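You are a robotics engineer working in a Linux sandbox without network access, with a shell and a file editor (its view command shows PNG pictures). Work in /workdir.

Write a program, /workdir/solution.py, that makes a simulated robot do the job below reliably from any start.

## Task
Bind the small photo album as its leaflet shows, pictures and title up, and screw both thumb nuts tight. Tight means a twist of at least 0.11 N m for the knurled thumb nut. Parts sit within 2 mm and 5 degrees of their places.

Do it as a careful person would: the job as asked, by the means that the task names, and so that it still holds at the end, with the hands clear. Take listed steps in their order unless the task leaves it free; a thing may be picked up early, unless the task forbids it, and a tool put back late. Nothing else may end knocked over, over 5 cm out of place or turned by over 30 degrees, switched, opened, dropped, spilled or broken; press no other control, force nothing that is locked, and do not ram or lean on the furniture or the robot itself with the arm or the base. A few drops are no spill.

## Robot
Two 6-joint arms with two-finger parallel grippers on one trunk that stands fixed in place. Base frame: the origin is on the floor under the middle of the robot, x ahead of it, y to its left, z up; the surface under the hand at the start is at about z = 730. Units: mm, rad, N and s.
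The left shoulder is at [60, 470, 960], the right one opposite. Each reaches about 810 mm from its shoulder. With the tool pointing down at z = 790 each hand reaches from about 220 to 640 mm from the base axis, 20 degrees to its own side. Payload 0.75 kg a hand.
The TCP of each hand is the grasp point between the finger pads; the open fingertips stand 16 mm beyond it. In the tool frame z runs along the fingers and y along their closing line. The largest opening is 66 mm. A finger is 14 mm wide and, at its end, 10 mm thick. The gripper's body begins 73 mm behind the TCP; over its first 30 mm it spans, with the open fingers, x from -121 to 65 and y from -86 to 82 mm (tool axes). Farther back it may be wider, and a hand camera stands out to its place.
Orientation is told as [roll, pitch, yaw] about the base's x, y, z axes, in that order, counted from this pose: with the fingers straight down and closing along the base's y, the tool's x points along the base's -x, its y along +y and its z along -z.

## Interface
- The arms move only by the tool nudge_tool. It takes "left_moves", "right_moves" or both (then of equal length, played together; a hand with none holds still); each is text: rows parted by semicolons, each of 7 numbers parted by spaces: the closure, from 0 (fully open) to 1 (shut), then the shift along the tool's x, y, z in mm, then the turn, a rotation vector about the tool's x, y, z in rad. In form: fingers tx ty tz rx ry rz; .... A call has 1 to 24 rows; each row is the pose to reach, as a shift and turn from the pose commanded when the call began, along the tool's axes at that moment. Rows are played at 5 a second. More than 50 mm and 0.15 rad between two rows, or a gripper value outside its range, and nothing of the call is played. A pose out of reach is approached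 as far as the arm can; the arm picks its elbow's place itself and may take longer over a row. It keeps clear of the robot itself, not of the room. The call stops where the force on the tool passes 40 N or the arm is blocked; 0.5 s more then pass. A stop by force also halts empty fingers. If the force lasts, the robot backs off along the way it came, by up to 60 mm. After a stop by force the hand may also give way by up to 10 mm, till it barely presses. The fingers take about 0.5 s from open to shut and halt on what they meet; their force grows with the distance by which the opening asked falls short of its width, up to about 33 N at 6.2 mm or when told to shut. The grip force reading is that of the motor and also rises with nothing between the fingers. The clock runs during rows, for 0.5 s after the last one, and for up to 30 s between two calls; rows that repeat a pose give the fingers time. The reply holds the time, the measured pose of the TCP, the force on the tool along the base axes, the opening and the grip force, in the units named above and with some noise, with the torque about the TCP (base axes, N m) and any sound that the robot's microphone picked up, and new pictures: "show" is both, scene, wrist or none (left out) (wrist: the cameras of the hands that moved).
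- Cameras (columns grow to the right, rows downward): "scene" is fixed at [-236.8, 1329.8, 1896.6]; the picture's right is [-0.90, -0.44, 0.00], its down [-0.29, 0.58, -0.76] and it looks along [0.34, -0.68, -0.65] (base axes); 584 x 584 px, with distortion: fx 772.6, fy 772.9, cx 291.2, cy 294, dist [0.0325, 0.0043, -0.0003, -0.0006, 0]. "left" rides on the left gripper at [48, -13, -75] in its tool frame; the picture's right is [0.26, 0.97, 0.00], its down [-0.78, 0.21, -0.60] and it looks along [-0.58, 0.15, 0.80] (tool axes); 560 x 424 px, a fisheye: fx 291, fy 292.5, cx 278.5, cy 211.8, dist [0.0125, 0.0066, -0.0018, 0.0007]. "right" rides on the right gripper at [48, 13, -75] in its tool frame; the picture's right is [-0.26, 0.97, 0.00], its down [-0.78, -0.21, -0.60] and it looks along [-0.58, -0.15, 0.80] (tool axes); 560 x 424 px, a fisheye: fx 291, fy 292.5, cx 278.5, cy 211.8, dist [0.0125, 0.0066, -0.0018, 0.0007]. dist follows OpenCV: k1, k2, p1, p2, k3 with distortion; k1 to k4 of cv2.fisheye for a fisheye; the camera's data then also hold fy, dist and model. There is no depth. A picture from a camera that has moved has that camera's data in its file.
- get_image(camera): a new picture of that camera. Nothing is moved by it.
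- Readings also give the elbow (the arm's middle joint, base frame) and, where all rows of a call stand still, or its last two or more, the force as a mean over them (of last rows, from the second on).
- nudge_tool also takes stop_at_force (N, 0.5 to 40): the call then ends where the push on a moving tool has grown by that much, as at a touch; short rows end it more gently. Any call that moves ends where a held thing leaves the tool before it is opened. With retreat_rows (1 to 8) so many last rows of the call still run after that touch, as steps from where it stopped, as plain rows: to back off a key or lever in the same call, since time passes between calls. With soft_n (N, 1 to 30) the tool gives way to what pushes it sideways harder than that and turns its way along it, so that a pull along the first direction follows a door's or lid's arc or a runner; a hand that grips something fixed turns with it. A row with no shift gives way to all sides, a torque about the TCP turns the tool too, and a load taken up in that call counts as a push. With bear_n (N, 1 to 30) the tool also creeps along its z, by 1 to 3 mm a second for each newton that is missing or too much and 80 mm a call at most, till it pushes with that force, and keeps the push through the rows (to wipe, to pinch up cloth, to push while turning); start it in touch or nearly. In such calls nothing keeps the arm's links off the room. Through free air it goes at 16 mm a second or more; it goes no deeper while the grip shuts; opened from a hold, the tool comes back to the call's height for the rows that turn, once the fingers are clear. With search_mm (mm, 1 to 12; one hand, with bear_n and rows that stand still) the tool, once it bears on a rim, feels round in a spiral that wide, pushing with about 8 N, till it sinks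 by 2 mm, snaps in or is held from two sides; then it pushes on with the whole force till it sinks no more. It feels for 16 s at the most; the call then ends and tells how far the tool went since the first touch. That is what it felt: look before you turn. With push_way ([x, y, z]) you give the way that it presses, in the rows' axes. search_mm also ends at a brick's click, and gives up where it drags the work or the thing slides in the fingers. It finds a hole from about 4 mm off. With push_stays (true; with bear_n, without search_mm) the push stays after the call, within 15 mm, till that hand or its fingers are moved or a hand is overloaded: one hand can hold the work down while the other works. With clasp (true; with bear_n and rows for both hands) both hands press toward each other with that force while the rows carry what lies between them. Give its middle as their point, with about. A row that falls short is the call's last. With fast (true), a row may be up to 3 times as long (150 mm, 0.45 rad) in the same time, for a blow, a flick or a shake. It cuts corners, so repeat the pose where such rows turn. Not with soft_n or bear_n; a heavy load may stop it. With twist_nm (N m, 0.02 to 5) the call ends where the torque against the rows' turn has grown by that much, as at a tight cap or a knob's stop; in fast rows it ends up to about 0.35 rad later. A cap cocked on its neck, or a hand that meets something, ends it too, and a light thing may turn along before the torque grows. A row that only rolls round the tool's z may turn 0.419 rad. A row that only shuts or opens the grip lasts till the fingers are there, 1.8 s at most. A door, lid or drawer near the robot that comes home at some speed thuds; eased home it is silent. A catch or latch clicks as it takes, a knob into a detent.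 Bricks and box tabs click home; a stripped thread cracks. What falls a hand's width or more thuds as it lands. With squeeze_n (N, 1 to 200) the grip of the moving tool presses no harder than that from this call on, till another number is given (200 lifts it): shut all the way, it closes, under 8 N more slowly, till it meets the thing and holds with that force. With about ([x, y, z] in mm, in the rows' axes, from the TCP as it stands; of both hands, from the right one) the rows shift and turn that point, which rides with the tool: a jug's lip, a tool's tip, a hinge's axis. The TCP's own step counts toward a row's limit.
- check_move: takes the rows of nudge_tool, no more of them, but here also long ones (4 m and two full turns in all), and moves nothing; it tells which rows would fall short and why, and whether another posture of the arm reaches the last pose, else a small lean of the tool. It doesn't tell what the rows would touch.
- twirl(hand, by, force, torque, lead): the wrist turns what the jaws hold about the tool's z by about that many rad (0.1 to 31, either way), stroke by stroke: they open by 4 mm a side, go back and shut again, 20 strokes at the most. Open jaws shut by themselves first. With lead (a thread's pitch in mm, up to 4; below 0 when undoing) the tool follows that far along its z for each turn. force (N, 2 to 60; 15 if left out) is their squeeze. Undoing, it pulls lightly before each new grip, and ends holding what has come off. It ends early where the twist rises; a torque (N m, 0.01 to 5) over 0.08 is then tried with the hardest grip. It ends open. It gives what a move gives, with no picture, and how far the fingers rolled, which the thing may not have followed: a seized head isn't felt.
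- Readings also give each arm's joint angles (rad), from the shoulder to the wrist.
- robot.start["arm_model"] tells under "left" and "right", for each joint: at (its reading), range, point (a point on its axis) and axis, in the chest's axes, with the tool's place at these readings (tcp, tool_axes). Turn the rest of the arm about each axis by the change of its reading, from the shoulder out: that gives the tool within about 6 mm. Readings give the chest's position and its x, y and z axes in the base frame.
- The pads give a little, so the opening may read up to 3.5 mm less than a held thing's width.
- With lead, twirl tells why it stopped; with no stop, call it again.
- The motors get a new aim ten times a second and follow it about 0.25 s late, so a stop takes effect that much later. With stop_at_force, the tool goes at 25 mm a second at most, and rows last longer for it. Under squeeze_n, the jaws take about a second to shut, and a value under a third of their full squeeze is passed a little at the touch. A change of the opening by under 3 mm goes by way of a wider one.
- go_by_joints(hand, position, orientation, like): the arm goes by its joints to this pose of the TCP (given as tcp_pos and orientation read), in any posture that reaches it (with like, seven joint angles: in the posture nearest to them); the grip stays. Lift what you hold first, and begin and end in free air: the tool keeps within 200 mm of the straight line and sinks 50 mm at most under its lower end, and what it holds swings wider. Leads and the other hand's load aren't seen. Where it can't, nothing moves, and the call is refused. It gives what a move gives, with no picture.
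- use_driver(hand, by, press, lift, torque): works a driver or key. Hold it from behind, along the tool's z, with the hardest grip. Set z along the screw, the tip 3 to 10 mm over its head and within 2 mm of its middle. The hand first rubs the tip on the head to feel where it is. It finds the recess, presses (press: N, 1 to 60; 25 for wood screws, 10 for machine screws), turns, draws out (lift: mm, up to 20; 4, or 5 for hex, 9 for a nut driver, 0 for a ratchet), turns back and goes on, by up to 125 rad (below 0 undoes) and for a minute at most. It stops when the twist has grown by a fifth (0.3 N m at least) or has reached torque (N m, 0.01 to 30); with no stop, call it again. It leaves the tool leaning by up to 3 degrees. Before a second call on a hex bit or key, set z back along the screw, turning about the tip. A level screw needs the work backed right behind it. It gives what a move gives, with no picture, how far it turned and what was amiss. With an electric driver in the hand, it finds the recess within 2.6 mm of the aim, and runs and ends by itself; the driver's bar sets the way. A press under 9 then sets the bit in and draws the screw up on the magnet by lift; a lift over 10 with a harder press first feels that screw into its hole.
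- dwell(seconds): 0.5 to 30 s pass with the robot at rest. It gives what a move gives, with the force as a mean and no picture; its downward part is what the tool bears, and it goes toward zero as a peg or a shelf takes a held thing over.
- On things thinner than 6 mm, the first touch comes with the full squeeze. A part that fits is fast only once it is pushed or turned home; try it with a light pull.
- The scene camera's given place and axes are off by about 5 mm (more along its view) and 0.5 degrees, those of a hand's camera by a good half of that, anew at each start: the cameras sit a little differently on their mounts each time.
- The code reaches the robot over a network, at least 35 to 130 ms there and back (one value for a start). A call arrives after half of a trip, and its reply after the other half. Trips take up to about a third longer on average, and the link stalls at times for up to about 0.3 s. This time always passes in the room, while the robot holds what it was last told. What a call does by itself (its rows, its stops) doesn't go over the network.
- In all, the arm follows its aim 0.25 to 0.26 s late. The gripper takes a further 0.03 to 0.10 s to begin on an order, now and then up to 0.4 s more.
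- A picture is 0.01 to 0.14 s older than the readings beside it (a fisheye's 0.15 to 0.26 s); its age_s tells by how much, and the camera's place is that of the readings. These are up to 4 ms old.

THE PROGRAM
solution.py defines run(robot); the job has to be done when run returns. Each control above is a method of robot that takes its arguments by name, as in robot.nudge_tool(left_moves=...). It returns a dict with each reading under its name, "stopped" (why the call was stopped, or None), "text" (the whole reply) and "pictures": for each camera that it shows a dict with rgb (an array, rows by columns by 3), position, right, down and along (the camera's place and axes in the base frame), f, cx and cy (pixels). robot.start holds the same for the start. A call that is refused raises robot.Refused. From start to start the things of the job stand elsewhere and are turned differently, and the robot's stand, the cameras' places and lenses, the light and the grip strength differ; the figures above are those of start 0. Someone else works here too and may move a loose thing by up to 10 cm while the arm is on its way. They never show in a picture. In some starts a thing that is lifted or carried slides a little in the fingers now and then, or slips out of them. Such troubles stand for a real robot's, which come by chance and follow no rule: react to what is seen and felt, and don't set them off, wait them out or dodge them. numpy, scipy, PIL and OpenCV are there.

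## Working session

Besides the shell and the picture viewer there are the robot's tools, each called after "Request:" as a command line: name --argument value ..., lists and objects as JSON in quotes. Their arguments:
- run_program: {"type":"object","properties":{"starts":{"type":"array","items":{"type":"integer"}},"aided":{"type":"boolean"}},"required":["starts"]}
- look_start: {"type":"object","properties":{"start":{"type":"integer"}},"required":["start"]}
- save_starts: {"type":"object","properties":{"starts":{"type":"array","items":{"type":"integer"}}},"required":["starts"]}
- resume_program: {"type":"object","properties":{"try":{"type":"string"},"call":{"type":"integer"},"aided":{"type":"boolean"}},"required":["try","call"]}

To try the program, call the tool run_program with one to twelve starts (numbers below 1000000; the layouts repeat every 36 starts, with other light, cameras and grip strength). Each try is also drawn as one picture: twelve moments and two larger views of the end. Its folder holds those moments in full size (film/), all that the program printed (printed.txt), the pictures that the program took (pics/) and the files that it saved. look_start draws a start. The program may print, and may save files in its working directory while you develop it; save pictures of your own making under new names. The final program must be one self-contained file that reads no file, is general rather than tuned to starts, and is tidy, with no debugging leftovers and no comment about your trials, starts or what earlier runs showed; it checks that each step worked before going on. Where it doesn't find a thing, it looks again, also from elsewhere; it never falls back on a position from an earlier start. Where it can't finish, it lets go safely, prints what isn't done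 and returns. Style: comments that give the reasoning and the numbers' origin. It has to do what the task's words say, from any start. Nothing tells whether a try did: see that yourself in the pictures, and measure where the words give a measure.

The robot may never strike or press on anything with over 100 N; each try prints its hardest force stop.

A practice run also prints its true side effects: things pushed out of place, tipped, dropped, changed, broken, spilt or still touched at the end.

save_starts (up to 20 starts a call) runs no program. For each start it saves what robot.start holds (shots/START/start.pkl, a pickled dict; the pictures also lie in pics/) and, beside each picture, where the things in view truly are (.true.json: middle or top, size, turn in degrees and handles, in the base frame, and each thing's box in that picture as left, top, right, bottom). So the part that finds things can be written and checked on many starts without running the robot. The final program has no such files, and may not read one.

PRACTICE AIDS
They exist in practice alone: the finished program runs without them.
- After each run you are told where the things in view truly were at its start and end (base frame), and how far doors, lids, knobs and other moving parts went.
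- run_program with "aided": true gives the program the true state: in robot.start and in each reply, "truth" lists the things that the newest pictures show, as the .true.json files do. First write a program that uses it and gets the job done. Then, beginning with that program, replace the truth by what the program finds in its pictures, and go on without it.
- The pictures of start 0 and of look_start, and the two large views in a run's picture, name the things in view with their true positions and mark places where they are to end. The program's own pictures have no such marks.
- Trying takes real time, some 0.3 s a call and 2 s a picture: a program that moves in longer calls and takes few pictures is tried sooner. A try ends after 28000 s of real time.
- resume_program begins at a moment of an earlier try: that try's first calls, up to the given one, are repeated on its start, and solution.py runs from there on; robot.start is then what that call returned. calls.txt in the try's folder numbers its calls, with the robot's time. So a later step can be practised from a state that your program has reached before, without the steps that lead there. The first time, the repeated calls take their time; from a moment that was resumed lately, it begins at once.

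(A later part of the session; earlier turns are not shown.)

```bash
cd /workdir; cat src/jj_parting.py; cat src/y_dbg.py
```

```text
# -------------------------------------------------------------------- a spacer stuck in a page
# A spacer may be jammed between a page's board and its photos, faster than the pads can hold.
# But it creeps under a steady pull, by about 0.1 mm a second at 20 N. So the hands draw it out
# patiently, in the air, facing each other with the page upright between them.

# What a full grip bears, for each newton of its squeeze: a pull, and the moments (mm) at which a
# page and a spacer would twist the jaws open.
PULL, PAGE_MOMENT, SPACER_MOMENT = 0.65, 27.0, 18.0
BITE = 12.0                         # how far the fingertips reach past what they hold
PARTING_SPOT = (430, 0, 930)        # midway between the shoulders, clear of everything
FLIP = pose((0, 0, SPACER), (np.pi, 0, 0))      # a spacer's two sides are alike


def covered(spacer):
    """The points of a spacer, at this pose in a page's axes, that are under the photos."""
    points = carry(spacer, patch(LENGTH, SPACER_WIDTH, SPACER / 2, 2))
    return points[(abs(points[:, :2] - (0, -9.25)) < (81, 17.75)).all(1)]


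class Draw:
    """The quickest way to draw a spacer out of a page; all is in the page's axes.

    `holding` and `helping` are the hands' poses, `way` the spacer's direction and `force` the pull
    for each newton of squeeze. The page's hand stands at `held` until the other has taken over.
    """

    def __init__(self, spacer, held, shunned):
        self.time = np.inf
        facing = np.pi * (held[1, 1] < 0)
        holds = np.array([tool_pose(x, 0, PAGE_BOARD / 2 + FINGERTIP - BITE, facing)
                          for x in range(-66, 67, 6)])
        helps = np.array([end @ pose((x, 0, SPACER / 2 + BITE - FINGERTIP))
                          for end in (spacer, spacer @ HALF_TURN) for x in range(0, 71, 7)])
        fingers = spots_of(helps, patch(22, 62))
        for way in ring(24):
            if any(way @ other > 0.8 for other in shunned):
                continue
            shifts = itertools.takewhile(lambda shift: len(covered(pose(shift) @ spacer)),
                                         np.arange(3, 400, 3)[:, None] * way)
            shifts = np.array([0 * way, *shifts])[:, None]
            pivot = carry(spacer, (0, 0, 0)) if len(shifts) < 2 else covered(spacer).mean(0)
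            # The hands keep clear of each other, and each of the other's part.
            swept = (carry(spacer, SPACER_STRIP.top(5)) + shifts).reshape(-1, 3)
            swept = swept[(20 < abs(swept[:, 1])) & (abs(swept[:, 1]) < 50), 0]
            clear = abs(holds[:, :1, 3] - swept).min(1, initial=99) > 16
            beside = (abs(fingers[:, None] + shifts)[..., :2] > (88, 32)).any(3).all((1, 2))
            beside &= np.linalg.norm((helps - held)[:, :2, 3], axis=1) > 70
            apart = np.linalg.norm(holds[:, None, None, :3, 3] - helps[:, None, :3, 3] - shifts[:, 0], axis=3)
            # The jam bears no moment for long, so the grips do.
            levers = [abs(np.cross(tools[:, :3, 3] - pivot, way)[:, 2]) for tools in (holds, helps)]
            forces = 1 / np.maximum(np.maximum(levers[0][:, None] / PAGE_MOMENT, levers[1] / SPACER_MOMENT), 1 / PULL)
            # A hand near its part's end has little to spare if it slips.
            times = ((len(shifts) + 2) / forces * (1 + (holds[:, :1, 3] / 200) ** 2)
                     * (1 + (levers[0][:, None] + levers[1]) / 500))
            times[~(clear[:, None] & beside & (apart.min(2) > 70))] = np.inf
            i, j = np.unravel_index(times.argmin(), times.shape)
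            if times[i, j] < self.time:
                self.time, self.force, self.way = times[i, j], forces[i, j], way
                self.holding, self.helping, self.pivot = holds[i], helps[j], pivot
                self.length = 3 * len(shifts)


def plan_parting(holder, helper, hold, spacer, draw):
    """An upright pose for a held page at which both hands can work, or None."""
    upright = pose(PARTING_SPOT, (-np.copysign(np.pi / 2, holder.kinematics.shoulder[1]), 0, 0))
    grasps = {holder: [inverse(hold), draw.holding, pose(-40 * draw.way) @ draw.holding],
              helper: [draw.helping @ pose((0, 0, -90)), draw.helping,
                       pose((draw.length + 70) * draw.way) @ draw.helping]}
    pair = np.vstack([PAGES[0].top(90), carry(spacer, SPACER_STRIP.top(90))])
    options = []
    for yaw in np.arange(24) * np.pi / 12:
        place = upright @ flat_pose(0, 0, 0, yaw) @ pose(-draw.pivot)
        joints = [[arm.kinematics.joints_for(place @ grasp) for grasp in grasps[arm]]
                  for arm in grasps]
        if any(each is None for own in joints for each in own):
            continue
        way = np.array([holder.kinematics.true_pose(each)
                        for each in np.linspace(holder.joints, joints[0][0], 12)])
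        nearest, _, lowest = spots_of(way @ hold, pair).min((0, 1))
        lowest = min(lowest, (place @ grasps[helper][-1])[2, 3] - 60)
        roll = abs(np.array(joints)[..., 5]).max()
        if nearest > STAND_FRONT or lowest > STAND_TOP:
            cost = sum(reach_costs(arm, place @ np.array(grasps[arm])).max() for arm in grasps)
            options.append((cost + (roll / 2.2) ** 6 + max(0, 840 - lowest) / 20, place))
    cost, place = min(options, key=lambda option: option[0], default=(np.inf, None))
    return place if cost < 6 else None


class Parting:
    """Both hands at a page and its spacer. `hold` and `grip` are how each holds its own part, and
    `spacer` is its pose in the page's axes."""

    def __init__(self, holder, helper, hold, spacer, draw):
        self.holder, self.helper, self.hold, self.grip = holder, helper, hold, None
        self.spacer, self.draw = spacer, draw
        self.grasp = inverse(spacer) @ draw.helping

    @property
    def page(self):
        return self.holder.tool @ self.hold

    def take(self, arm, place, shape):
        """Has a hand let go, draw back and take a deep grip, while the other hand holds on."""
        arm.grip(min(FULL_OPENING, shape.width + 23))
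        before = place @ pose((0, 0, -BITE - 12))
        arm.glide(arm.tool @ pose((0, 0, min(0, step_between(arm.tool, before)[2]))), 8, free=False)
        arm.glide(before, 10)
        arm.trim(before, [(0, 0, FINGERTIP)], 2)
        arm.glide(place, 6, free=False)
        arm.relax()
        arm.grip(0)
        say('  taken', shape.name, sb(place, arm.tool), arm.opening, arm.squeeze)  # dbg
        if not holds_flat(arm, shape):
            raise Setback(f"the {arm.side} hand missed its grip on a page and its spacer")
        for each in (self.holder, self.helper):
            each.read(arm.last)

    def take_spacer(self):
        self.take(self.helper, self.page @ self.spacer @ self.grasp, SPACER_STRIP)
        self.grip = centred(SPACER_STRIP, inverse(self.helper.tool) @ self.page @ self.spacer @ FLIP,
                            SPACER_WIDTH)

    def take_page(self):
        carried = self.grip @ FLIP @ inverse(self.spacer)
        self.take(self.holder, self.helper.tool @ carried @ self.draw.holding, PAGES[0])
        self.hold = centred(PAGES[0], inverse(self.holder.tool) @ self.helper.tool @ carried, LEAF_WIDTH)

    def pull(self, place):
        """Pulls for half a minute with the page at a pose; returns how far the spacer has come."""
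        holder, helper, draw = self.holder, self.helper, self.draw
        force = place[:3, :3] @ draw.way * draw.force * min(holder.squeeze, helper.squeeze)
        inside = covered(self.spacer)
        point = carry(place, inside.mean(0) if len(inside) else draw.pivot)
        command({holder: holder.aims_against(place @ inverse(self.hold), point, -force),
                 helper: helper.aims_against(place @ self.spacer @ FLIP @ inverse(self.grip), point, force)})
        reply = holder.robot.dwell(seconds=30)
        holder.read(reply)
        helper.read(reply)
        now = inverse(self.page) @ helper.tool @ self.grip @ FLIP
        say('  pull', 'now', show(now)[[0, 1, 2, 5]], 'in', len(inside), 'F', place[:3, :3].T @ force, place[:3, :3].T @ reply[holder.side + '_wrist_force'], place[:3, :3].T @ reply[helper.side + '_wrist_force'], holder.opening, helper.opening)  # dbg
        return (now - self.spacer)[:3, 3] * (1, 1, 0)

    def work(self):
        """Goes on till the hands spring apart."""
        holder, helper = self.holder, self.helper
        helper.grip(SPACER_WIDTH + 23)
        helper.travel(self.page @ self.draw.helping @ pose((0, 0, -90)))
        self.take_spacer()
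        self.take_page()
        peek(self)  # dbg
        place = self.page
        for turn_ in range(30):
            step = self.pull(place)
            if turn_ % 6 == 5: peek(self)  # dbg
            if not holds_flat(holder, PAGES[0]) or not holds_flat(helper, SPACER_STRIP):
                raise Setback("a hand lost its grip")
            if np.linalg.norm(step) > 20:
                helper.glide(pose(place[:3, :3] @ self.draw.way * 30) @ helper.tool, 10)
                peek(self)  # dbg
                return
            self.spacer = pose(step) @ self.spacer
        raise Setback("a spacer stays stuck in a page")


def holds_flat(arm, shape):
    return abs(arm.opening - shape.width) < 5
import pickle, time, sys, os, types, io
LOG = []
LIVE = [None]


def say(*a):
    if LIVE[0] is None or LIVE[0].__dict__.get('offline'):
        print(*a)
    else:
        with open('say.txt', 'a') as f:
            print('[%d %.0fs]' % (LIVE[0].n, time.process_time()), *a, file=f)


CAP = 1250


def spy(arm, stroke):
    if 'truth' in arm.robot.start and stroke > 4:
        r = arm.play([arm.aim] * 2, show='wrist')
        say('      spy', [(t['centre'], t['yaw']) for t in r['truth'] if 'nut' in t['name'] and t['centre'][2] > 770])


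def record(arm, what, data):
    if what == 'look':
        data.number = LIVE[0].n
    elif what == 'follow':
        LOG.append(dict(n=LIVE[0].n, h=arm.side, aim=arm.aim, q=arm.joints, **data))


class Tap:
    """Logs the replies (without pictures' pixels) so that a try can be replayed offline."""
    def __init__(self, robot, n=0):
        self.robot, self.n, self.start, self.Refused = robot, n, robot.start, robot.Refused
        LIVE[0] = self
        np.set_printoptions(precision=2, suppress=True, linewidth=200)
        self.keep('start', {}, robot.start)

    def keep(self, name, args, reply):
        slim = dict(reply, pictures={k: {a: b for a, b in p.items() if a != 'rgb'} for k, p in (reply.get('pictures') or {}).items()})
        with open('calls.pkl', 'ab') as f:
            pickle.dump((self.n, name, args, slim), f)

    def __getattr__(self, name):
        def call(**args):
            reply = getattr(self.robot, name)(**args)
            self.n += 1
            self.keep(name, args, reply)
            sounds = [l for l in reply['text'].split('\n') if 'sound' in l or 'heard' in l]
            if reply.get('stopped') or sounds:
                say('   !', name, str(reply.get('stopped'))[:150], sounds)
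            return reply
        return call


def named():
    return {k: v for k, v in [(s.name, s) for s in globals().values() if isinstance(s, Shape)] + [(s.name, s) for s in PAGES]
            + [(k, v) for k, v in globals().items() if isinstance(v, type) and v.__module__ == Shape.__module__]}


def freeze(obj, path):
    names = {id(v): k for k, v in named().items()}

    class P(pickle.Pickler):
        def persistent_id(self, o):
            if o is LIVE[0]:
                return 'robot'
            if isinstance(o, np.ndarray) and o.shape[:2] == (424, 560):
                return 'picture'
            return names.get(id(o))
    with open(path, 'wb') as f:
        P(f).dump(obj)


def thaw(path):
    names = dict(named(), robot=LIVE[0], picture=None)

    class U(pickle.Unpickler):
        def persistent_load(self, k):
            return names[k]
    with open(path, 'rb') as f:
        return U(f).load()


def show(p):
    return np.r_[p[:3, 3], np.degrees(np.arctan2(p[2, 1], p[2, 2])), np.degrees(-np.arcsin(p[2, 0])), np.degrees(yaw_of(p))].round(1)


def sb(a, b):
    s = step_between(a, b)
    return np.r_[s[:3], np.degrees(s[3:])].round(1)


def tell(scene, arms=None):
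    if arms and not LIVE[0].__dict__.get('offline'):
        pickle.dump(([(a.kinematics.errors, a.cast) for a in arms], scene.jig), open('cal.pkl', 'wb'))
    say('  scene:', '; '.join('%s %s n%d' % (p.shape.name[:3], show(p.pose).round().astype(int).tolist(), p.support) for p in scene.parts),
        '| rests', [show(r)[[0, 1, 5]].round().astype(int).tolist() for r, _ in scene.rests])


def describe(p):
    if p is None:
        return 'None'
    g = inverse(p.part.pose) @ p.tool
    return '%s %s %s cost %.1f at %s n%d off %.0f tilt %.0f ask %.0f %s' % (
        type(p).__name__, p.part.shape.name, p.arm.side, p.cost, show(p.part.pose), p.part.support, carry(g, (0, 0, 16))[0] * -np.sign(g[1, 1]),
        np.degrees(tilt_of(p.tool)), np.degrees(g[2, 1]), 'lift %.1f %s' % (p.lift, 'direct' * p.direct) if isinstance(p, Grasp) else p.way)




def start_number():
    import re
    m = re.search(r'start(\d+)', os.getcwd())
    return int(m.group(1)) if m else 0


KNOWN = {19: (2, -68, 45, -70), 20: (2, 54, -11, -63), 24: (0, 59, 8, 70), 27: (0, -51, 21, 38), 28: (2, -11, -56, -37), 32: (2, 2, 41, -42), 33: (2, 9, 73, 54)}


def topple(job):
    """wedge experiment: the wedged page is due first"""
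    global CAP
    k, x, y, yaw = KNOWN[start_number() % 36]
    page = job.scene.of(PAGES[k])[0]
    true = page.pose @ flat_pose(x, y, 0, np.radians(yaw))
    spacer = max(job.scene.of(SPACER_STRIP), key=lambda s: overlap(s.pose, true, 15))
    say('WEDGE', page.shape.name, show(inverse(page.pose) @ spacer.pose), (x, y, yaw), spacer.is_wedged_in(page))
    page.riders.append(spacer)
    spacer.riders.append(page)
    LEAVES[0] = page.shape
    CAP = 250


def variant(wedge):
    if start_number() // 36 % 2 == 0:
        return []
    return [way for way in ring(24) if abs(way @ wedge[:3, 0]) < 0.65]


def peek(parting):
    a, b = parting.holder, parting.helper
    r = command({a: [a.aim] * 2, b: [b.aim] * 2}, show='wrist')
    LOG.append(dict(n=LIVE[0].n, hold=parting.hold, grip=parting.grip, wedge=parting.spacer, holder=a.side))
    pickle.dump(LOG, open('log.pkl', 'wb'))
    say('        truth', [(t['name'][:8], t['centre'], t['yaw'], t['tilt']) for t in r.get('truth', []) if t['centre'][2] > 800 and t['centre'][0] < 650])
```

```bash
cd /workdir; cat src/k_job.py | head -420
```

```text
# ------------------------------------------------------------------------------------- the job

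# Where to aim, relative to the posts, when a part has met their tips instead of going on.
RETRIES = [(0, 0), (0, 0), (0, 1.6), (0, -1.6), (1.6, 0), (-1.6, 0)]
EMPTY = 0.6         # an opening; the thinnest part, a page's board, holds the fingers wider apart
STROKE = 2.85       # the last joint tightens from this reading to its negative; its range is 3.14
# N m: a little over the 0.11 that is asked for. The arm stops late and so twists on until the pads
# slip on the nut's rim, which they do from about 0.14 N m with a weak grip.
TWIST = 0.125

MOST_STEPS, MOST_SETBACKS, MOST_SEARCHES = 90, 12, 3    # the job itself takes about 30 steps


class Job(Hands):
    """Does one step after another, each chosen by what the pictures show at that time."""

    def __init__(self, robot):
        super().__init__(robot)
        self.scene, self.failures, self.searches = None, [], 0
        self.part, self.hold = None, None       # what is in the hand, and how
        self.waiting = None     # the same for the left hand, while both hold something
        self.low_edge = 1       # which of its long edges, by its own y, was nearer the fingertips

    @property
    def done(self):
        return self.scene is not None and sum(self.scene.nutted.values()) == 2

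    def step(self):
        if self.scene is None:
            self.scene = self.survey()
            tell(self.scene, self.arms)  # dbg
            topple(self)  # dbg
        for x, tight in self.scene.nutted.items():
            if not tight:
                return self.screw(x)
        for part in self.scene.parts:
            if self.scene.is_threaded(part.shape, part.pose):
                return self.accept(part)
        plan = choose(self.scene, self.arms, self.failures)
        if plan is None:
            self.searches += 1
            say('search for', self.scene.next_shape.name)  # dbg
            self.search(self.scene, self.searches)
            tell(self.scene)  # dbg
            return
        plan = self.approach(plan)
        if isinstance(plan, Pull):
            self.pull(plan)
        elif plan:
            wedge = plan.wedge and inverse(plan.part.pose) @ plan.wedge.pose
            self.take(plan)
            if plan.wedge:
                self.unwedge(plan.wedge, wedge)
            elif not (plan.wanted and self.seat() or plan.part.shape.is_blank and self.turn_over()):
                self.lay_down()

    def approach(self, plan):
        """Looks at a part from close by. Returns the plan as it then stands, if it still holds."""
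        self.use(plan.arm)
        say('PLAN', describe(plan))  # dbg
        self.arm.grip(FULL_OPENING)
        far, near = plan.stations(self.scene)
        self.arm.travel(far)
        views = [self.arm.look()]
        self.arm.glide(near)
        views.append(self.arm.look())
        self.scene.update(views)
        if not plan.part.seen:      # it may have been moved between the two pictures
            say('  unseen')  # dbg
            self.arm.glide(far)
            self.scene.update([views[1], self.arm.look()])
            self.arm.glide(near)
        anew = choose(self.scene, self.arms, self.failures, plan)
        say('  anew', describe(anew))  # dbg
        if anew is None or anew.arm is not plan.arm or anew.part is not plan.part:
            return None
        step = step_between(plan.tool, anew.tool)
        if np.linalg.norm(step[:3]) > 35 or np.linalg.norm(step[3:]) > 0.4:
            return None
        return anew

    def take(self, plan):
        arm, part, shape = self.arm, plan.part, plan.part.shape
        arm.grip(opening_for(shape))
        arm.glide(backed(plan.tool, 28), 10)
        arm.glide(backed(plan.tool, 14), 6)
        arm.trim(backed(plan.tool, 14), [(0, 0, FINGERTIP)], 0.9)
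        self.failures.append(plan.tool)
        # Fingers that can't reach the full depth are pressed lightly on what is beneath them.
        arm.sink(arm.tool[2, 3] - plan.tool[2, 3] + min(plan.lift, 3.0), 4)
        say('  down', sb(plan.tool, arm.tool))  # dbg
        arm.relax()
        try:
            arm.grip(0)
        except Stopped:     # the fingers have scraped along what is beneath them
            arm.take_aim()
            arm.grip(0)
        say('  closed', arm.opening, sb(plan.tool, arm.tool))  # dbg
        if not EMPTY < arm.opening < shape.width + 3:
            self.scene.parts.remove(part)       # if it is there, the next pictures will show it
            raise Setback(f"the fingers missed the {shape.name}")
        self.part, self.hold = part, centred(shape, inverse(arm.tool) @ part.pose, arm.opening)
        self.low_edge = np.sign(part.pose[:3, 1] @ arm.tool[:3, 2])
        # A part that reaches under the edge of the robot's stand is drawn out as it rises.
        below, under = arm.tool, STAND_FRONT + 5 - carry(part.pose, shape.top())[:, 0].min()
        if under > 0:
            arm.glide(backed(below, 20), 8)
        arm.glide(pose((max(under, 0), 0, 0)) @ backed(below, 45), 8)
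        view = self.measure_hold()
        self.failures.pop()
        if rider := self.scene.rider(part, arm.tool @ self.hold, view):
            arm.glide(backed(below, 12), 8)
            arm.glide(below, 4, free=False)
            self.let_go(arm.tool @ self.hold).riders.append(rider)
            raise Setback(f"the {rider.shape.name} comes up with the {shape.name}")
        self.scene.ground.free[self.scene.ground.cells(carry(part.pose, shape.top(2, 6)))] = 1

    def may_hold(self, shape):
        """Whether the opening suits a part; a page may be held by its photos, 36 mm wide."""
        least = 30 if shape.is_page else shape.width - 5
        return least < self.arm.opening < shape.width + 3

    def measure_hold(self):
        """Measures how the part sits in the fingers, where it may slide; returns the picture."""
        arm, shape = self.arm, self.part.shape
        view = arm.look()
        if not self.may_hold(shape):
            raise Setback(f"the {shape.name} has slipped")
        roll = 0.005 if shape is SPACER_STRIP else 0.06     # a spacer is too narrow to show it
        doubts = [spread(3, 1, 2, roll, 0.06, 0.015), spread(10, 2, 6, 2.5 * roll, 0.25, 0.03)]
        if shape is NUT:
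            doubts = [spread(2, 0.5, 1, 0.01, 0.01, 0.01), spread(4, 0.5, 3, 0.01, 0.01, 0.01)]
        for doubt in doubts:
            fit = Fit(shape, [view], arm.tool @ self.hold, doubt)
            say('  hold', sb(self.hold, inverse(arm.tool) @ fit.pose), 'n%d %.2f' % (fit.support, fit.share), arm.opening)  # dbg
            if believable(fit) and fit.share > 0.5:
                break
        if believable(fit):
            self.hold = inverse(arm.tool) @ fit.pose
        elif shape is not NUT:      # the fingers hide most of a nut
            raise Setback(f"the {shape.name} isn't to be seen in the fingers")
        return view

    def let_go(self, place):
        """Opens the fingers and draws back; the part is taken to lie at this pose."""
        arm, part = self.arm, self.part
        arm.relax()
        arm.grip(opening_for(part.shape))
        self.part = None
        part.put_at(place)
        arm.glide(backed(arm.tool, 50), 8)
        arm.grip(FULL_OPENING)
        return part

    def seat(self):
        """Puts the held part in its place. Returns False if it can't be done with this hold."""
        plan = plan_seating(self.scene, self.arm, self.part, self.hold)
        if plan is None:
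            return False
        return (self.set_on_post if self.part.shape is NUT else self.thread)(plan[0])

    def holding(self, place, height, aside=(0, 0)):
        """The tool's pose that has the held part at a height over a place."""
        return pose((*aside, height)) @ place @ inverse(self.hold)

    def heights(self):
        """How far each hole of the held part is above its seat."""
        return self.scene.offsets(self.part.shape, self.arm.tool @ self.hold)[1]

    def thread(self, seat):
        """Lowers a leaf over both posts. It is on once it has sunk well below their tips."""
        arm, shape, tips = self.arm, self.part.shape, POST_TOP - self.scene.stack_height
        arm.travel(self.holding(seat, tips + 35))
        self.measure_hold()
        for aside in RETRIES:
            plan = plan_seating(self.scene, arm, self.part, self.hold, [seat])
            if plan is None:
                return False
            arm.glide(self.holding(seat, tips + 15, aside), 7)
            arm.glide(self.holding(seat, tips + 5, aside), 4)
            self.measure_hold()
            arm.trim(self.holding(seat, tips + 5, aside), carry(self.hold, shape.holes), 0.6)
            say('  over', sb(raised(seat, tips), arm.tool @ self.hold))  # dbg
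            depth = np.clip(tips - plan[1], 7, 10)
            arm.sink(self.heights().mean() - tips + depth, 3)
            self.measure_hold()
            say('  in', sb(raised(seat, tips), arm.tool @ self.hold), self.heights() - tips, 'lift %.1f' % plan[1])  # dbg
            if self.heights().max() < tips - depth / 2:
                if self.heights().mean() > plan[1] + 2:
                    arm.glide(self.holding(seat, plan[1]), 4, free=False)
                self.inspect(self.let_go(seat))
                return True
            arm.glide(raised(arm.tool, 25), 6, free=False)
        raise Setback(f"the {shape.name} doesn't go onto the posts")

    def set_on_post(self, seat):
        """Lowers a nut onto its post, where it holds so that lifting it would lift the album.

        It sinks by only 3.5 mm, and a picture doesn't tell its height that well. So it is first
        touched down on the front cover, 35 mm from the post.
        """
        arm, scene = self.arm, self.scene
        beside = seat.copy()
        beside[:3, 3] = carry(scene.jig, (0.45 * scene.free_post, 10, scene.stack_height))
        arm.travel(self.holding(beside, 30))
        for aside in RETRIES:
            self.measure_hold()
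            arm.glide(self.holding(beside, 20), 8)
            arm.glide(self.holding(beside, 3), 4)
            if not arm.touch_down(5):
                raise Setback("the nut doesn't meet the front cover")
            # The picture is sure only across its line of sight.
            nut = arm.tool @ self.hold
            sight = nut[:3, 3] - arm.kinematics.camera_pose(arm.joints)[:3, 3]
            say('  gauge %.1f' % (nut[2, 3] - beside[2, 3]))  # dbg
            self.hold = inverse(arm.tool) @ pose(sight * (beside - nut)[2, 3] / sight[2]) @ nut
            arm.glide(self.holding(beside, 28), 8)
            arm.glide(self.holding(seat, NUT_SINKS + 18, aside), 8)
            arm.glide(self.holding(seat, NUT_SINKS + 5, aside), 4)
            if arm.trim(self.holding(seat, NUT_SINKS + 5, aside), [self.hold[:3, 3]], 0.5) > 2:
                arm.glide(raised(arm.tool, 15), 6)
                continue
            say('  over', sb(seat, arm.tool @ self.hold))  # dbg
            arm.sink(self.heights()[0], 3)
            arm.touch_down(3)
            say('  in', sb(seat, arm.tool @ self.hold))  # dbg
            miss, height = scene.offsets(NUT, arm.tool @ self.hold)
            if miss[0] < 4 and height[0] < 0.6 * NUT_SINKS:
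                self.let_go(seat)
                return True
            arm.glide(raised(arm.tool, 20), 6, free=False)
        raise Setback("the nut doesn't go onto its post")

    def inspect(self, part):
        """Measures where a part that was just let go has come to lie."""
        views = [self.arm.look()]
        self.arm.glide(backed(self.arm.tool, 40))
        views.append(self.arm.look())
        fit = confirmed(part.shape, views, part.pose, spread(2, 2, 3, 0.04, 0.04, 0.02), part.shape is NUT)
        say('  PLACED', part.shape.name, fit and (sb(part.pose, fit.pose), round(fit.support), round(fit.share, 2)))  # dbg
        if fit:
            part.take_over(fit)
        else:
            self.scene.parts.remove(part)
            self.look_at(self.scene, part.middle)

    def accept(self, part):
        """Takes a part that is on the posts into the album."""
        scene = self.scene
        if part.shape is NUT:
            scene.nutted[scene.free_post] = False
        else:
            if scene.offsets(part.shape, part.pose)[1].max() > 2.5:
                self.press_down(part)
            scene.stacked.append(part.shape)
        scene.parts.remove(part)
        self.failures.clear()
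        self.searches = 0
        say('DONE', part.shape.name)  # dbg

    def upright_over(self, spot):
        """Takes the arm that best reaches a spot, and returns its tool's pose, fingertips there."""
        places = [tool_pose(*spot + (0, 0, FINGERTIP), yaw) for yaw in np.arange(8) * np.pi / 4]
        options = [(reach_costs(arm, place[None])[0] + 0.1 * (arm is not self.arm), arm, place)
                   for arm in self.arms for place in places if arm.reaches(place, raised(place, 60))]
        if not options:
            raise Setback("no hand reaches the posts")
        _, arm, place = min(options, key=lambda option: option[0])
        self.use(arm)
        return place

    def press_down(self, part):
        """Pushes a leaf that hangs on the posts down, beside the hole that is higher."""
        say('  press down', self.scene.offsets(part.shape, part.pose))  # dbg
        higher = max(part.shape.holes, key=lambda hole: carry(part.pose, hole)[2])
        spot = carry(part.pose, higher * (0.6, 1, 1))
        place = self.upright_over(np.r_[spot[:2], JIG_TOP + self.scene.stack_height])
        self.arm.grip(0)
        self.arm.travel(raised(place, 45))
        self.arm.glide(raised(place, -2), 4, free=False)
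        self.arm.glide(raised(place, 45), 10)

    def lay_down(self):
        """Lays the held part where it is out of the way and easy to take again."""
        arm, part = self.arm, self.part
        grasp = inverse(self.hold)
        if part.shape is NUT:       # as nearly upright as the hand can set it down
            grasp = (tool_pose(0, 0, NUT_HEAD + 1.5, 0, np.clip(tilt_of(grasp), TILTS[0], TILTS[-1]))
                     @ pose(-carry(self.hold, (0, 0, NUT_HEAD))))
        elif arm.opening < part.shape.height + 1:   # on its edge; leaning, it falls back as it lay
            grasp = (pose((0, self.low_edge * part.shape.width / 2, 2), (self.low_edge * 0.35, 0, 0))
                     @ inverse(centred(SPACER_STRIP, self.hold, 0)))
        place = plan_parking(self.scene, self.arms, arm, part, grasp)
        say('  lay down', place is not None and show(place))  # dbg
        if place is None:
            place, grasp = part.pose, inverse(self.hold)
        arm.travel(backed(place @ grasp, 45))
        if part.shape is not NUT:
            with contextlib.suppress(Setback):      # if it can't be seen, it is laid down blindly
                self.measure_hold()
                grasp = inverse(self.hold)
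        arm.glide(backed(place @ grasp, 14), 10)
        arm.glide(place @ grasp, 5, free=False)
        self.let_go(place).laid = True

    def turn_over(self):
        """Tips the held leaf onto its other side. Returns False if this hold doesn't allow it."""
        plan = plan_turning(self.scene, self.arm, self.part, inverse(self.hold))
        say('  turn over', plan and (show(plan[0]), plan[1], self.arm.joints_for(plan[0])))  # dbg
        if plan is None:
            return False
        tool, spot = plan
        self.arm.travel(raised(tool, 120))
        self.arm.glide(raised(tool, 15))
        self.arm.glide(raised(tool, -2), 5, free=False)
        self.scene.parts.remove(self.let_go(pose(spot)))
        self.look_at(self.scene, spot)
        tell(self.scene)  # dbg
        return True

    def unwedge(self, spacer, wedge):
        """Works a spacer out of the held page with the other hand, and lays both down."""
        holder, (left, right) = self.arm, self.arms
        helper = right if holder is left else left
        holder.glide(raised(holder.tool, 940 - holder.tool[2, 3]))
        wedge = flat_pose(*wedge[:2, 3], 0.5, yaw_of(wedge))
        draw = Draw(wedge, inverse(self.hold), variant(wedge))
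        place = plan_parting(holder, helper, self.hold, wedge, draw) if draw.time < np.inf else None
        if place is None:
            raise Setback("the hands can't both reach the page that has a spacer stuck in it")
        say('  parting', show(place), show(wedge), 'way', draw.way, draw.length, 'force %.2f' % draw.force, 'H', draw.holding[:2, 3], 'B', draw.helping[:2, 3])  # dbg
        holder.travel(place @ inverse(self.hold))
        self.measure_hold()
        parting = Parting(holder, helper, self.hold, wedge, draw)
        try:
            parting.work()
        except Setback:
            helper.take_aim()
            helper.grip(38)
            helper.glide(helper.tool @ pose((0, 0, -70)))
            helper.park()
            raise
        finally:
            self.hold = parting.hold
            global CAP; CAP = 0  # dbg
        # The left hand waits, since the table reaches under it there.
        loads = {holder: (self.part, self.hold), helper: (spacer, parting.grip)}
        self.arm, (self.part, self.hold), self.waiting = right, loads[right], loads[left]
        left.glide(left.tool @ pose((0, 0, -70)))
        left.park()
        right.travel(tool_pose(400, -100, 960, np.pi))
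        self.get_clear()

    def pull(self, plan):
        arm = self.arm
        self.failures.append(plan.tool)
        arm.grip(0)
        arm.glide(plan.tool @ pose((0, 0, -40)), 10)
        arm.glide(plan.tool @ pose((0, 0, -12)), 8)
        arm.glide(raised(plan.tool, -1.5), 4, free=False)
        say('  hook', sb(plan.tool, arm.tool))  # dbg
        arm.glide(pose(plan.way) @ raised(plan.tool, -1.5), 6, free=False)
        arm.glide(pose(-0.15 * plan.way) @ raised(arm.tool, 8), 6, free=False)
        arm.rise()
        self.scene.parts.remove(plan.part)
        self.look_at(self.scene, plan.part.middle + plan.way / 2)

    def screw(self, x):
        """Runs a nut down its post, in strokes of the last joint alone, until it resists twice.

        The arm stops a quarter of a second late, and meanwhile the fingers roll off a nut that is
        fast. So the strokes are slow, and slower still once the nut has resisted.
        """
        top = self.upright_over(self.scene.post(x)[:3, 3] - (0, 0, 1))
        arm, resisted = self.arm, False
        top = top @ pose(rotation=(0, 0, arm.joints_for(top)[5] * arm.kinematics.unscrews - STROKE))
        arm.grip(opening_for(NUT))
        arm.travel(raised(top, 30))
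        for stroke in range(16):
            place = raised(top, -0.5 * min(stroke, 6))      # the nut sinks 0.7 mm with a stroke
            miss = (arm.tool - place)[:3, 3]
            if np.linalg.norm(miss) > 4:
                arm.glide(raised(place, 14), 6)
                arm.glide(raised(place, 1), 4)
            elif miss[2] > 1:
                arm.press(miss[2])
            arm.trim(place, [(0, 0, FINGERTIP)], 0.6 if stroke == 0 or resisted else 1.2)
            arm.relax()
            arm.grip(0)
            if not self.may_hold(NUT):
                del self.scene.nutted[x]
                raise Setback("there is no nut on the post")
            before = arm.tool  # dbg
            if stroke % 8 == 0 and not resisted:        # a light push makes the thread catch
                arm.press(3)
            try:
                arm.roll(*((STROKE - 1.5, 0.07) if resisted else (-STROKE, 0.22)), twist_nm=TWIST)
                resisted = False
                say('    ', stroke, 'free', (before - place)[:3, 3], (arm.tool - place)[:3, 3], arm.last[arm.side + '_ft_torque'][2], arm.last[arm.side + '_gripper_force'])  # dbg
            except Stopped as stop:
                twisted = "torque" in str(stop)
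                self.scene.nutted[x], resisted = resisted and twisted, twisted
                say('    ', stroke, 'STOP', (before - place)[:3, 3], (arm.tool - place)[:3, 3], 'at %.2f' % (arm.joints[5] * arm.kinematics.unscrews), arm.last[arm.side + '_gripper_force'])  # dbg
                arm.take_aim()
            arm.relax()
            arm.grip(opening_for(NUT))
            spy(arm, stroke)  # dbg
            if self.scene.nutted[x]:
                arm.glide(raised(arm.tool, 50), 8)
                return
            if np.linalg.norm((arm.tool - place)[:2, 3]) > 3:
                arm.glide(raised(arm.tool, 20), 6)
            arm.roll(STROKE)
        raise Setback("the nut doesn't come tight")

    def get_clear(self):
        """After a setback: draws the hand up and lays down what it still holds."""
        arm, scene = self.arm, self.scene
        arm.take_aim()
        arm.grip(0 if self.part else min(FULL_OPENING, max(arm.opening + 8, opening_for(NUT))))
```

```bash
cd /workdir; sed -n 420,500p src/k_job.py; cat src/g_arm.py; cat src/j_survey.py
```

```text
        arm.grip(0 if self.part else min(FULL_OPENING, max(arm.opening + 8, opening_for(NUT))))
        if self.part and arm.opening < EMPTY:
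            scene.parts.remove(self.part)
            self.part = None
        elif self.part and scene.is_threaded(self.part.shape, arm.tool @ self.hold):
            self.let_go(arm.tool @ self.hold)
        arm.rise()
        if self.part:
            self.lay_down()
        if self.waiting:
            self.use(self.arms[0])
            (self.part, self.hold), self.waiting = self.waiting, None
            self.get_clear()

    def recover(self):
        """Gets clear and looks at what has become of the spot where the hand was."""
        spot = carry(self.arm.tool, (0, 0, FINGERTIP))
        self.get_clear()
        if self.scene:
            self.look_at(self.scene, spot)
            tell(self.scene)  # dbg

    def work(self):
        """Goes on until the album is bound, or until too many steps have failed."""
        setbacks, shaken = [], False
        for _ in range(MOST_STEPS):
            try:
                if shaken:
                    self.recover()
                shaken = False
                self.step()
            except (Setback, self.arm.robot.Refused, np.linalg.LinAlgError) as setback:
                say('SETBACK', setback)  # dbg
                setbacks, shaken = setbacks + [setback], True
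            if self.done or len(setbacks) > MOST_SETBACKS or self.searches > MOST_SEARCHES:
                break
            if self.arm.robot.n > CAP: break  # dbg
        print('setbacks', len(setbacks), 'calls', self.arm.robot.n, 'cpu %.0f' % time.process_time())  # dbg
        if setbacks and not self.done:
            print(f"The last setback was that {setbacks[-1]}.")

    def leave(self):
        """Lets go of whatever is still held, takes the hand away and tells what isn't done."""
        for act in (self.get_clear, self.arm.park):
            with contextlib.suppress(Setback, self.arm.robot.Refused):
                act()
        stacked, nutted = (self.scene.stacked, self.scene.nutted) if self.scene else ([], {})
        undone = [f"the {shape.name} isn't on the posts" for shape in LEAVES[len(stacked):]]
        undone += ["a thumb nut isn't tight"] * (2 - sum(nutted.values()))
        print("Not done: " + "; ".join(undone) + "." if undone else "The album is bound.")


def centred(shape, hold, opening):
    """A hold as the jaws make it: they turn a part square and push it to their middle."""
    if shape is NUT:
        return pose((0, -carry(hold, (0, 0, NUT_HEAD))[1], 0)) @ hold
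    side = np.sign(hold[1, 1])
    along = unit(hold[:3, 0] * (1, 0, 1))
    across = (0, side, 0) if shape is SPACER_STRIP else unit(hold[:3, 1] - hold[:3, 1] @ along * along)
    # A page that is held by its photos sits off the middle; the pads give by about 1.3 mm.
    aside = side * max(0.0, shape.width - opening - 1.3) / 2 * shape.is_page
    return pose((hold[0, 3], aside, hold[2, 3]),
                np.column_stack([along, across, np.cross(along, across)]))


def run(robot):
    robot = Tap(robot)  # dbg
    job = Job(robot)
    try:
        job.work()
    finally:
        job.leave()
# ------------------------------------------------------------------------------------ the arms

TRAVEL_HEIGHT = 875.0       # of the TCP: what it holds clears the robot's stand and the posts
# While a joint turns backward or forward, its aim leads it by about this much (rad), against its
# friction and the arm's weight; the shoulder's lead also grows with its load. These are first
# values, and each arm learns its own as it moves.
LEADS = np.array([[-2.5, -16, -12.5, -2, -3, -2], [2.5, 4, 2, 2, 3, 3]]) / 1000
LEADS_PER_LOAD = np.array([[0, -12, 0, 0, 0, 0], [0, -3, 0, 0, 0, 0]]) / 1000
LEAST_STEPS = np.array([1, 2, 3, 1, 1, 1]) / 1000       # a joint sticks or overshoots below these
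STIFFNESS = np.array([155, 230, 330, 68, 160, 15]) * 1000.0     # N mm for each rad of lead, measured


class Setback(Exception):
    """A step didn't work out as planned; the job looks afresh and tries again."""


class Stopped(Setback):
    """The robot ended a move by itself; where it then aims is no longer known."""


def tool_pose(x, y, z, yaw, tilt=0.0):
    """Fingers down, the camera toward the yaw; a tilt lowers the camera's side."""
    return flat_pose(x, y, z, yaw + np.pi) @ pose(rotation=FINGERS_DOWN @ turn((0, -tilt, 0)))


def backed(tool, distance):
    """The tool drawn back upward, but in the plane between its fingers if it leans sideways."""
    return pose(unit((0, 0, 1) - tool[2, 1] * tool[:3, 1]) * distance) @ tool


def command(moves, **options):
    """Plays, in one call, a row for each of the joints' aims that `moves` gives for an arm."""
    rows = {arm.side + "_moves": ";".join(
        " ".join(f"{number:.5f}" for number in (arm.closure, *step)) for step in arm.steps_to(aims))
        for arm, aims in moves.items()}
    reply = next(iter(moves)).robot.nudge_tool(**rows, **options)
    stop = reply["stopped"] or "out of reach" in reply["text"] and "out of reach"
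    for arm, aims in moves.items():
        arm.read(reply)
        arm.aim = arm.neutral if stop else aims[-1]
    if stop:
        raise Stopped(f"the arm was {stop}")
    return reply


class Arm:
    """Moves one hand to true poses, allowing for the arm's errors, its sag and its friction."""

    def __init__(self, robot, side):
        self.robot, self.side = robot, side
        self.kinematics = Kinematics(robot.start, side)
        self.read(robot.start)
        self.aim, self.learnt, self.lessons = self.joints, LEADS.copy(), np.zeros((2, 6))
        self.closure, self.cast = 0.0, None

    def read(self, reply):
        # The tool's pose is read more finely than the joints are, so they are taken from it.
        rotation = Rotation.from_euler("xyz", reply[self.side + "_orientation"]).as_matrix()
        reading = pose(reply[self.side + "_tcp_pos"], rotation @ FINGERS_DOWN)
        joints = np.array(reply[self.side + "_joint angles"])[JOINTS]
        finer = self.kinematics.joints_for_reading(reading, joints)
        self.joints = joints if finer is None else finer
        self.opening, self.squeeze = (reply[f"{self.side}_gripper_{name}"] for name in ("width", "force"))
        self.last = reply

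    @property
    def tool(self):
        return self.kinematics.true_pose(self.joints)

    def leads(self, joints):
        return self.learnt + LEADS_PER_LOAD * self.kinematics.loads(joints)[0]

    @property
    def neutral(self):
        """The aims at which the joints press on nothing and their friction alone holds them."""
        return self.joints + self.leads(self.joints).mean(0)

    def reaches(self, *places):
        return all(self.kinematics.joints_for(place) is not None for place in places)

    def joints_for(self, place):
        joints = self.kinematics.joints_for(place)
        if joints is None:
            raise Setback(f"the {self.side} hand can't reach {place[:3, 3].round()}")
        return joints

    def joints_along(self, places):
        """The readings that take the tool through poses, each of them near the one before."""
        path, last = [], self.joints
        for place in places:
            last = self.kinematics.joints_for_reading(place, last)
            if last is None:
                raise Setback(f"the {self.side} hand can't reach {place[:3, 3].round()}")
            path.append(last - self.kinematics.slack(last, self.kinematics.errors))
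        return path

    def aims_against(self, place, point, force):
        """Aims that build up a force at a point, with the tool at a pose nearby.

        The joints are springs, so their aims must lead by what they bear.
        """
        joints, = self.joints_along([place])
        tool, jacobian = self.kinematics.jacobian(joints)
        torques = np.r_[force, np.cross(point - tool[:3, 3], force)] @ jacobian
        goal = joints + self.leads(joints).mean(0) + torques / STIFFNESS
        return [self.aim + (goal - self.aim) * share for share in self.eased(8)]

    def steps_to(self, aims):
        """Rows count from the last command."""
        start = self.kinematics.read_pose(self.aim)
        return [step_between(start, self.kinematics.read_pose(aim)) for aim in aims]

    def play(self, aims, **options):
        """Commands the joints' aims. A call takes 24 rows, and their turns are under a half turn."""
        while len(aims):
            count = np.cumprod([np.linalg.norm(step[3:]) < 3 for step in self.steps_to(aims[:24])]).sum()
            reply, aims = command({self: aims[:count]}, **options), aims[count:]
        return reply

    def take_aim(self):
        """Commands the arm to stay where it stands, so that its last command is known again."""
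        self.aim = self.neutral
        reading = self.kinematics.read_pose(self.aim)
        orientation = Rotation.from_matrix(reading[:3, :3] @ FINGERS_DOWN).as_euler("xyz")
        self.read(self.robot.go_by_joints(
            hand=self.side, position=reading[:3, 3].tolist(), orientation=orientation.tolist(),
            like=np.insert(self.joints, 2, 0).tolist()))

    def follow(self, path, free=True):
        """Takes the joints along a path. Their aims first take up the friction, then lead them.

        `free` tells that the hand will touch nothing, so that the move shows the leads.
        """
        before, wanted = self.joints, path[-1] - self.joints
        way, lead = ((wanted > 0).astype(int), range(6)), self.aim - before
        usual = self.leads(path[-1])[way]
        # A joint that is still stuck under the usual lead needs more for a small step.
        stuck = free & ((lead - usual) * wanted > 0) & (abs(wanted) < 0.008)
        needed = np.where(abs(wanted) < LEAST_STEPS, self.aim - path[-1],
                          np.where(stuck, lead, usual))
        self.play([joints + lead + (needed - lead) * min(1.0, (row + 1) / 2)
                   for row, joints in enumerate([before, *path])])
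        # Joints stick and slip, so one move tells little: the leads are a running mean.
        moved = free & ((self.joints - before) * np.sign(wanted) > 0.008)
        self.lessons[way] += moved
        self.learnt[way] += (moved * np.clip(self.aim - self.joints - usual, -0.008, 0.008)
                             / np.minimum(self.lessons[way] + 2, 12))

    def relax(self):
        self.play([self.neutral] * 2)

    def trim(self, place, points, tolerance):
        """Brings points that ride with the tool over the spots where a pose would put them.

        The big joints stick and slip by more than a millimetre, so the wrist alone takes out a
        small miss. Returns how far the worst point still is off.
        """
        for left in range(6, -1, -1):
            tool, jacobian = self.kinematics.jacobian(self.joints)
            misses = (carry(place, points) - carry(self.tool, points))[:, :2]
            worst = np.linalg.norm(misses, axis=1).max()
            if worst < tolerance or not left:
                say('      trim', 6 - left, 'worst %.2f' % worst)  # dbg
                return worst
            if worst > 4:
                self.glide(place, 3)
                continue
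            slopes = np.vstack([(jacobian[:3, 3:].T + np.cross(jacobian[3:, 3:].T, lever)).T[:2]
                                for lever in np.asarray(points) @ tool[:3, :3].T])
            step = np.linalg.solve(slopes.T @ slopes + 400 * np.eye(3), slopes.T @ misses.ravel())
            self.follow([self.joints + np.r_[0, 0, 0, step] * share for share in self.eased(3)])

    @staticmethod
    def eased(rows):
        """Shares of a way that set off and arrive gently, at most 1.6 / rows apart."""
        rows = max(3, int(np.ceil(rows)))
        return (1 - np.cos(np.arange(1, rows + 1) * np.pi / rows)) / 2

    def glide(self, place, pace=20.0, free=True):
        """Goes straight to a pose nearby, at about `pace` mm a row.

        It goes slower where the joints turn by over 4 mrad a millimetre, or the arm would swing.
        """
        start = self.tool
        step = step_between(start, place)

        def path(shares):
            return self.joints_along(stepped(start, step * share) for share in shares)

        turns = abs(path((0.5, 1))[1] - self.joints)
        length = max(np.linalg.norm(step[:3]), turns[:3].max() / 0.004)
        rows = max(length / pace, np.linalg.norm(step[3:]) / 0.07)
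        self.follow(path(self.eased(rows)), free)

    def sink(self, depth, pace):
        """Goes down from where the hand stands, so that a trim is kept, until it may touch."""
        self.glide(backed(self.tool, -depth), pace, free=False)

    def press(self, depth):
        """Lowers the shoulder alone, which drags nothing sideways; returns how far the hand sank.

        A hand that is held up presses with about a newton for each millimetre that it is short.
        """
        height, lever = self.tool[2, 3], self.kinematics.jacobian(self.joints)[1][2, 1]
        step = np.eye(6)[1] * -depth / lever
        self.follow([self.joints + step * share for share in self.eased(3)], free=False)
        return height - self.tool[2, 3]

    def touch_down(self, steps):
        """Presses down in steps of 5 mm until the hand is held up; returns whether it was."""
        return any(self.press(5) < 1.0 for _ in range(steps))

    def roll(self, angle, pace=0.4, **options):
        """Turns the last joint alone, to an angle that counts anticlockwise from its middle."""
        goal = np.r_[self.aim[:5], angle * self.kinematics.unscrews]
        rows = int(abs(goal[5] - self.aim[5]) / pace) + 1
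        return self.play([*np.linspace(self.aim, goal, rows + 1)[1:], goal], **options)

    def swing(self, goal):
        """Turns all joints evenly, which keeps a hand that points down at about its height."""
        way = [self.kinematics.read_pose(joints) for joints in np.linspace(self.joints, goal, 9)]
        steps = np.array([step_between(*pair) for pair in itertools.pairwise(way)])
        rows = 8 * np.linalg.norm(steps.reshape(-1, 2, 3) / [[27], [0.082]], axis=2).max()
        self.follow([self.joints + (goal - self.joints) * share for share in self.eased(rows)])

    def rise(self):
        """Goes up, and forward too if the fingers have reached under the edge of the stand."""
        x, _, z = self.tool[:3, 3]
        if z < TRAVEL_HEIGHT - 10:
            self.glide(pose((max(0.0, 230 - x), 0, TRAVEL_HEIGHT - z)) @ self.tool)

    def travel(self, place):
        """Goes to a pose by way of the travelling height."""
        ways = [raised(place, max(0.0, TRAVEL_HEIGHT - less - place[2, 3])) for less in (0, 20, 40)]
        above = next((way for way in ways if self.reaches(way)), ways[0])
        goal = self.joints_for(above)
        self.rise()
        self.swing(goal)
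        if above[2, 3] > place[2, 3]:
            self.glide(place)

    def park(self):
        """Draws the hand back to its own side, clear of the work and of the other arm."""
        side = np.sign(self.kinematics.shoulder[1])
        self.travel(tool_pose(330, side * 500, 980, np.pi))

    def grip(self, opening, **options):
        self.closure = np.clip(1 - opening / FULL_OPENING, 0, 1)
        self.play([self.aim] * 3, **options)

    def look(self):
        """A picture, taken after the arm has had time to come to rest."""
        picture = self.play([self.aim] * 2, show="wrist")["pictures"][self.side]
        view = View(self.kinematics, picture, self.joints, self.opening)
        if self.cast is not None:
            view.balance(self.cast)
        record(self, 'look', view)  # dbg
        return view
# ------------------------------------------------------------------------------ looking around

# Stations of the tool as x and y from the jig, height, yaw and tilt; y and yaw are mirrored for
# the right arm. The camera looks back past the fingers, away from the side that its yaw tells.
OVERVIEW = [(-75, 330, 980, np.pi, -0.25), (65, 330, 980, np.pi, -0.2), (185, 300, 960, np.pi, 0),
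            (65, 480, 980, np.pi / 2, -0.1), (65, 330, 980, np.pi / 2, 0),
            (65, 170, 960, np.pi / 2, 0)]
AT_THE_JIG = [(0, 20, 880, np.pi / 2, 0), (0, 40, 860, np.pi / 2, 0.3),
              (30, 10, 880, -np.pi / 2, -0.2), (50, 40, 900, np.pi, 0)]
AHEAD = np.array([335.0, 0.0])      # the middle of the space that both arms reach


class Hands:
    """Both arms. They take turns, because one that is close by bends the other's way."""

    def __init__(self, robot):
        self.arms = [Arm(robot, side) for side in ("left", "right")]
        self.arm, self.priors = self.arms[1], {}
        for arm in self.arms:
            arm.take_aim()

    def use(self, arm):
        if arm is not self.arm:
            self.arm.park()
            self.arm = arm

    def look_from(self, x, y, z, yaw, tilt):
        """A picture from this station or the nearest within reach, in a list; else none."""
        arm = self.arm
        home = np.array([360, 0.6 * arm.kinematics.shoulder[1]])
        for share, swerve in itertools.product(np.arange(0, 0.9, 0.08), (0, 0.3, -0.3)):
            place = tool_pose(*((x, y) + share * (home - (x, y))), z, yaw + swerve, tilt)
            if arm.reaches(place):
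                arm.travel(place)
                return [arm.look()]
        return []

    def tour(self, arm, stations, origin):
        """Pictures from some stations. The table ends sooner on the right than on the left."""
        self.use(arm)
        arm.grip(FULL_OPENING)
        side, scale = (1, 1.0) if arm.side == "left" else (-1, 0.55)
        return [view for x, y, z, yaw, tilt in stations for view in
                self.look_from(origin[0] + x, origin[1] + side * scale * y, z, side * yaw, tilt)]

    def gauge_camera(self, views):
        """Learns a camera's place on the tool and its colour cast from its first pictures."""
        arm = self.arm
        arm.kinematics.errors[10:], information = calibrate_mount(views)
        prior = np.diag(ERROR_SIGMA ** -2.0)
        prior[10:, 10:] = np.linalg.inv(np.linalg.inv(information)
                                        + spread(0.3, 0.3, 0.3, 0.001, 0.001, 0.001))
        self.priors[arm.kinematics] = (arm.kinematics.errors.copy(), prior)
        for view in views:
            view.refresh()
        arm.cast = colour_cast(views)
        for view in views:
            view.balance(arm.cast)

    def survey(self):
        """Looks over the table with both hands, learns the arms' errors and finds the parts."""
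        views, origin = [], AHEAD
        for arm in self.arms:
            own = self.tour(arm, OVERVIEW, origin)
            self.gauge_camera(own)
            views += own
            origin = self.find_jig(views, origin)[:2, 3]
            views += self.tour(arm, AT_THE_JIG, origin)
        scene = Scene(self.find_jig(views, origin))
        scene.update(views)
        return scene

    def find_jig(self, views, origin):
        """Calibrates the arms with these pictures, and with more if they don't show the jig."""
        for shift in ((0, -120), (60, 100), (-40, -200), None):
            sightings = landmarks(views)
            if sum(sighting.key is BACK_COVER for sighting in sightings) >= 2:
                places = calibrate(self.priors, sightings)
                say('calibrated', len(sightings), 'misfit', np.percentile([s.misfit for s in sightings], [50, 80, 95]), show(places[BACK_COVER]))  # dbg
                for view in views:
                    view.refresh()
                return places[BACK_COVER]
            if shift:
                views += self.tour(self.arm, OVERVIEW[-2:] + AT_THE_JIG[-1:], origin + shift)
        raise Setback("the jig with the back cover isn't to be seen")

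    def look_at(self, scene, spot):
        """Looks at a spot from three sides, with the arm that is nearer to it."""
        self.use(min(self.arms, key=lambda arm: np.linalg.norm(arm.kinematics.shoulder - spot)
                     - 60 * (arm is self.arm)))
        self.arm.grip(FULL_OPENING)
        toward = self.arm.kinematics.shoulder - spot
        yaws = np.arctan2(toward[1], toward[0]) + np.array([-0.9, 0, 0.9])
        scene.update([view for yaw in yaws for view in self.look_from(
            spot[0] + 60 * np.cos(yaw), spot[1] + 60 * np.sin(yaw), 910, yaw, 0)])

    def search(self, scene, attempt):
        """Looks over the whole table again, each time from other places and other sides."""
        shift = 45 * ring(5)[2 * attempt % 5, :2]
        stations = [(x, y, z - 40, yaw + 0.5 * (-1) ** attempt, tilt) for x, y, z, yaw, tilt in OVERVIEW]
        stations += [(0, 330, 920, 0, 0), (0, 130, 920, 0.3, 0), (170, 90, 920, 2.4, 0.2)]
        for arm in sorted(self.arms, key=lambda arm: arm is not self.arm):
            scene.update(self.tour(arm, stations, scene.jig[:2, 3] + shift))
```

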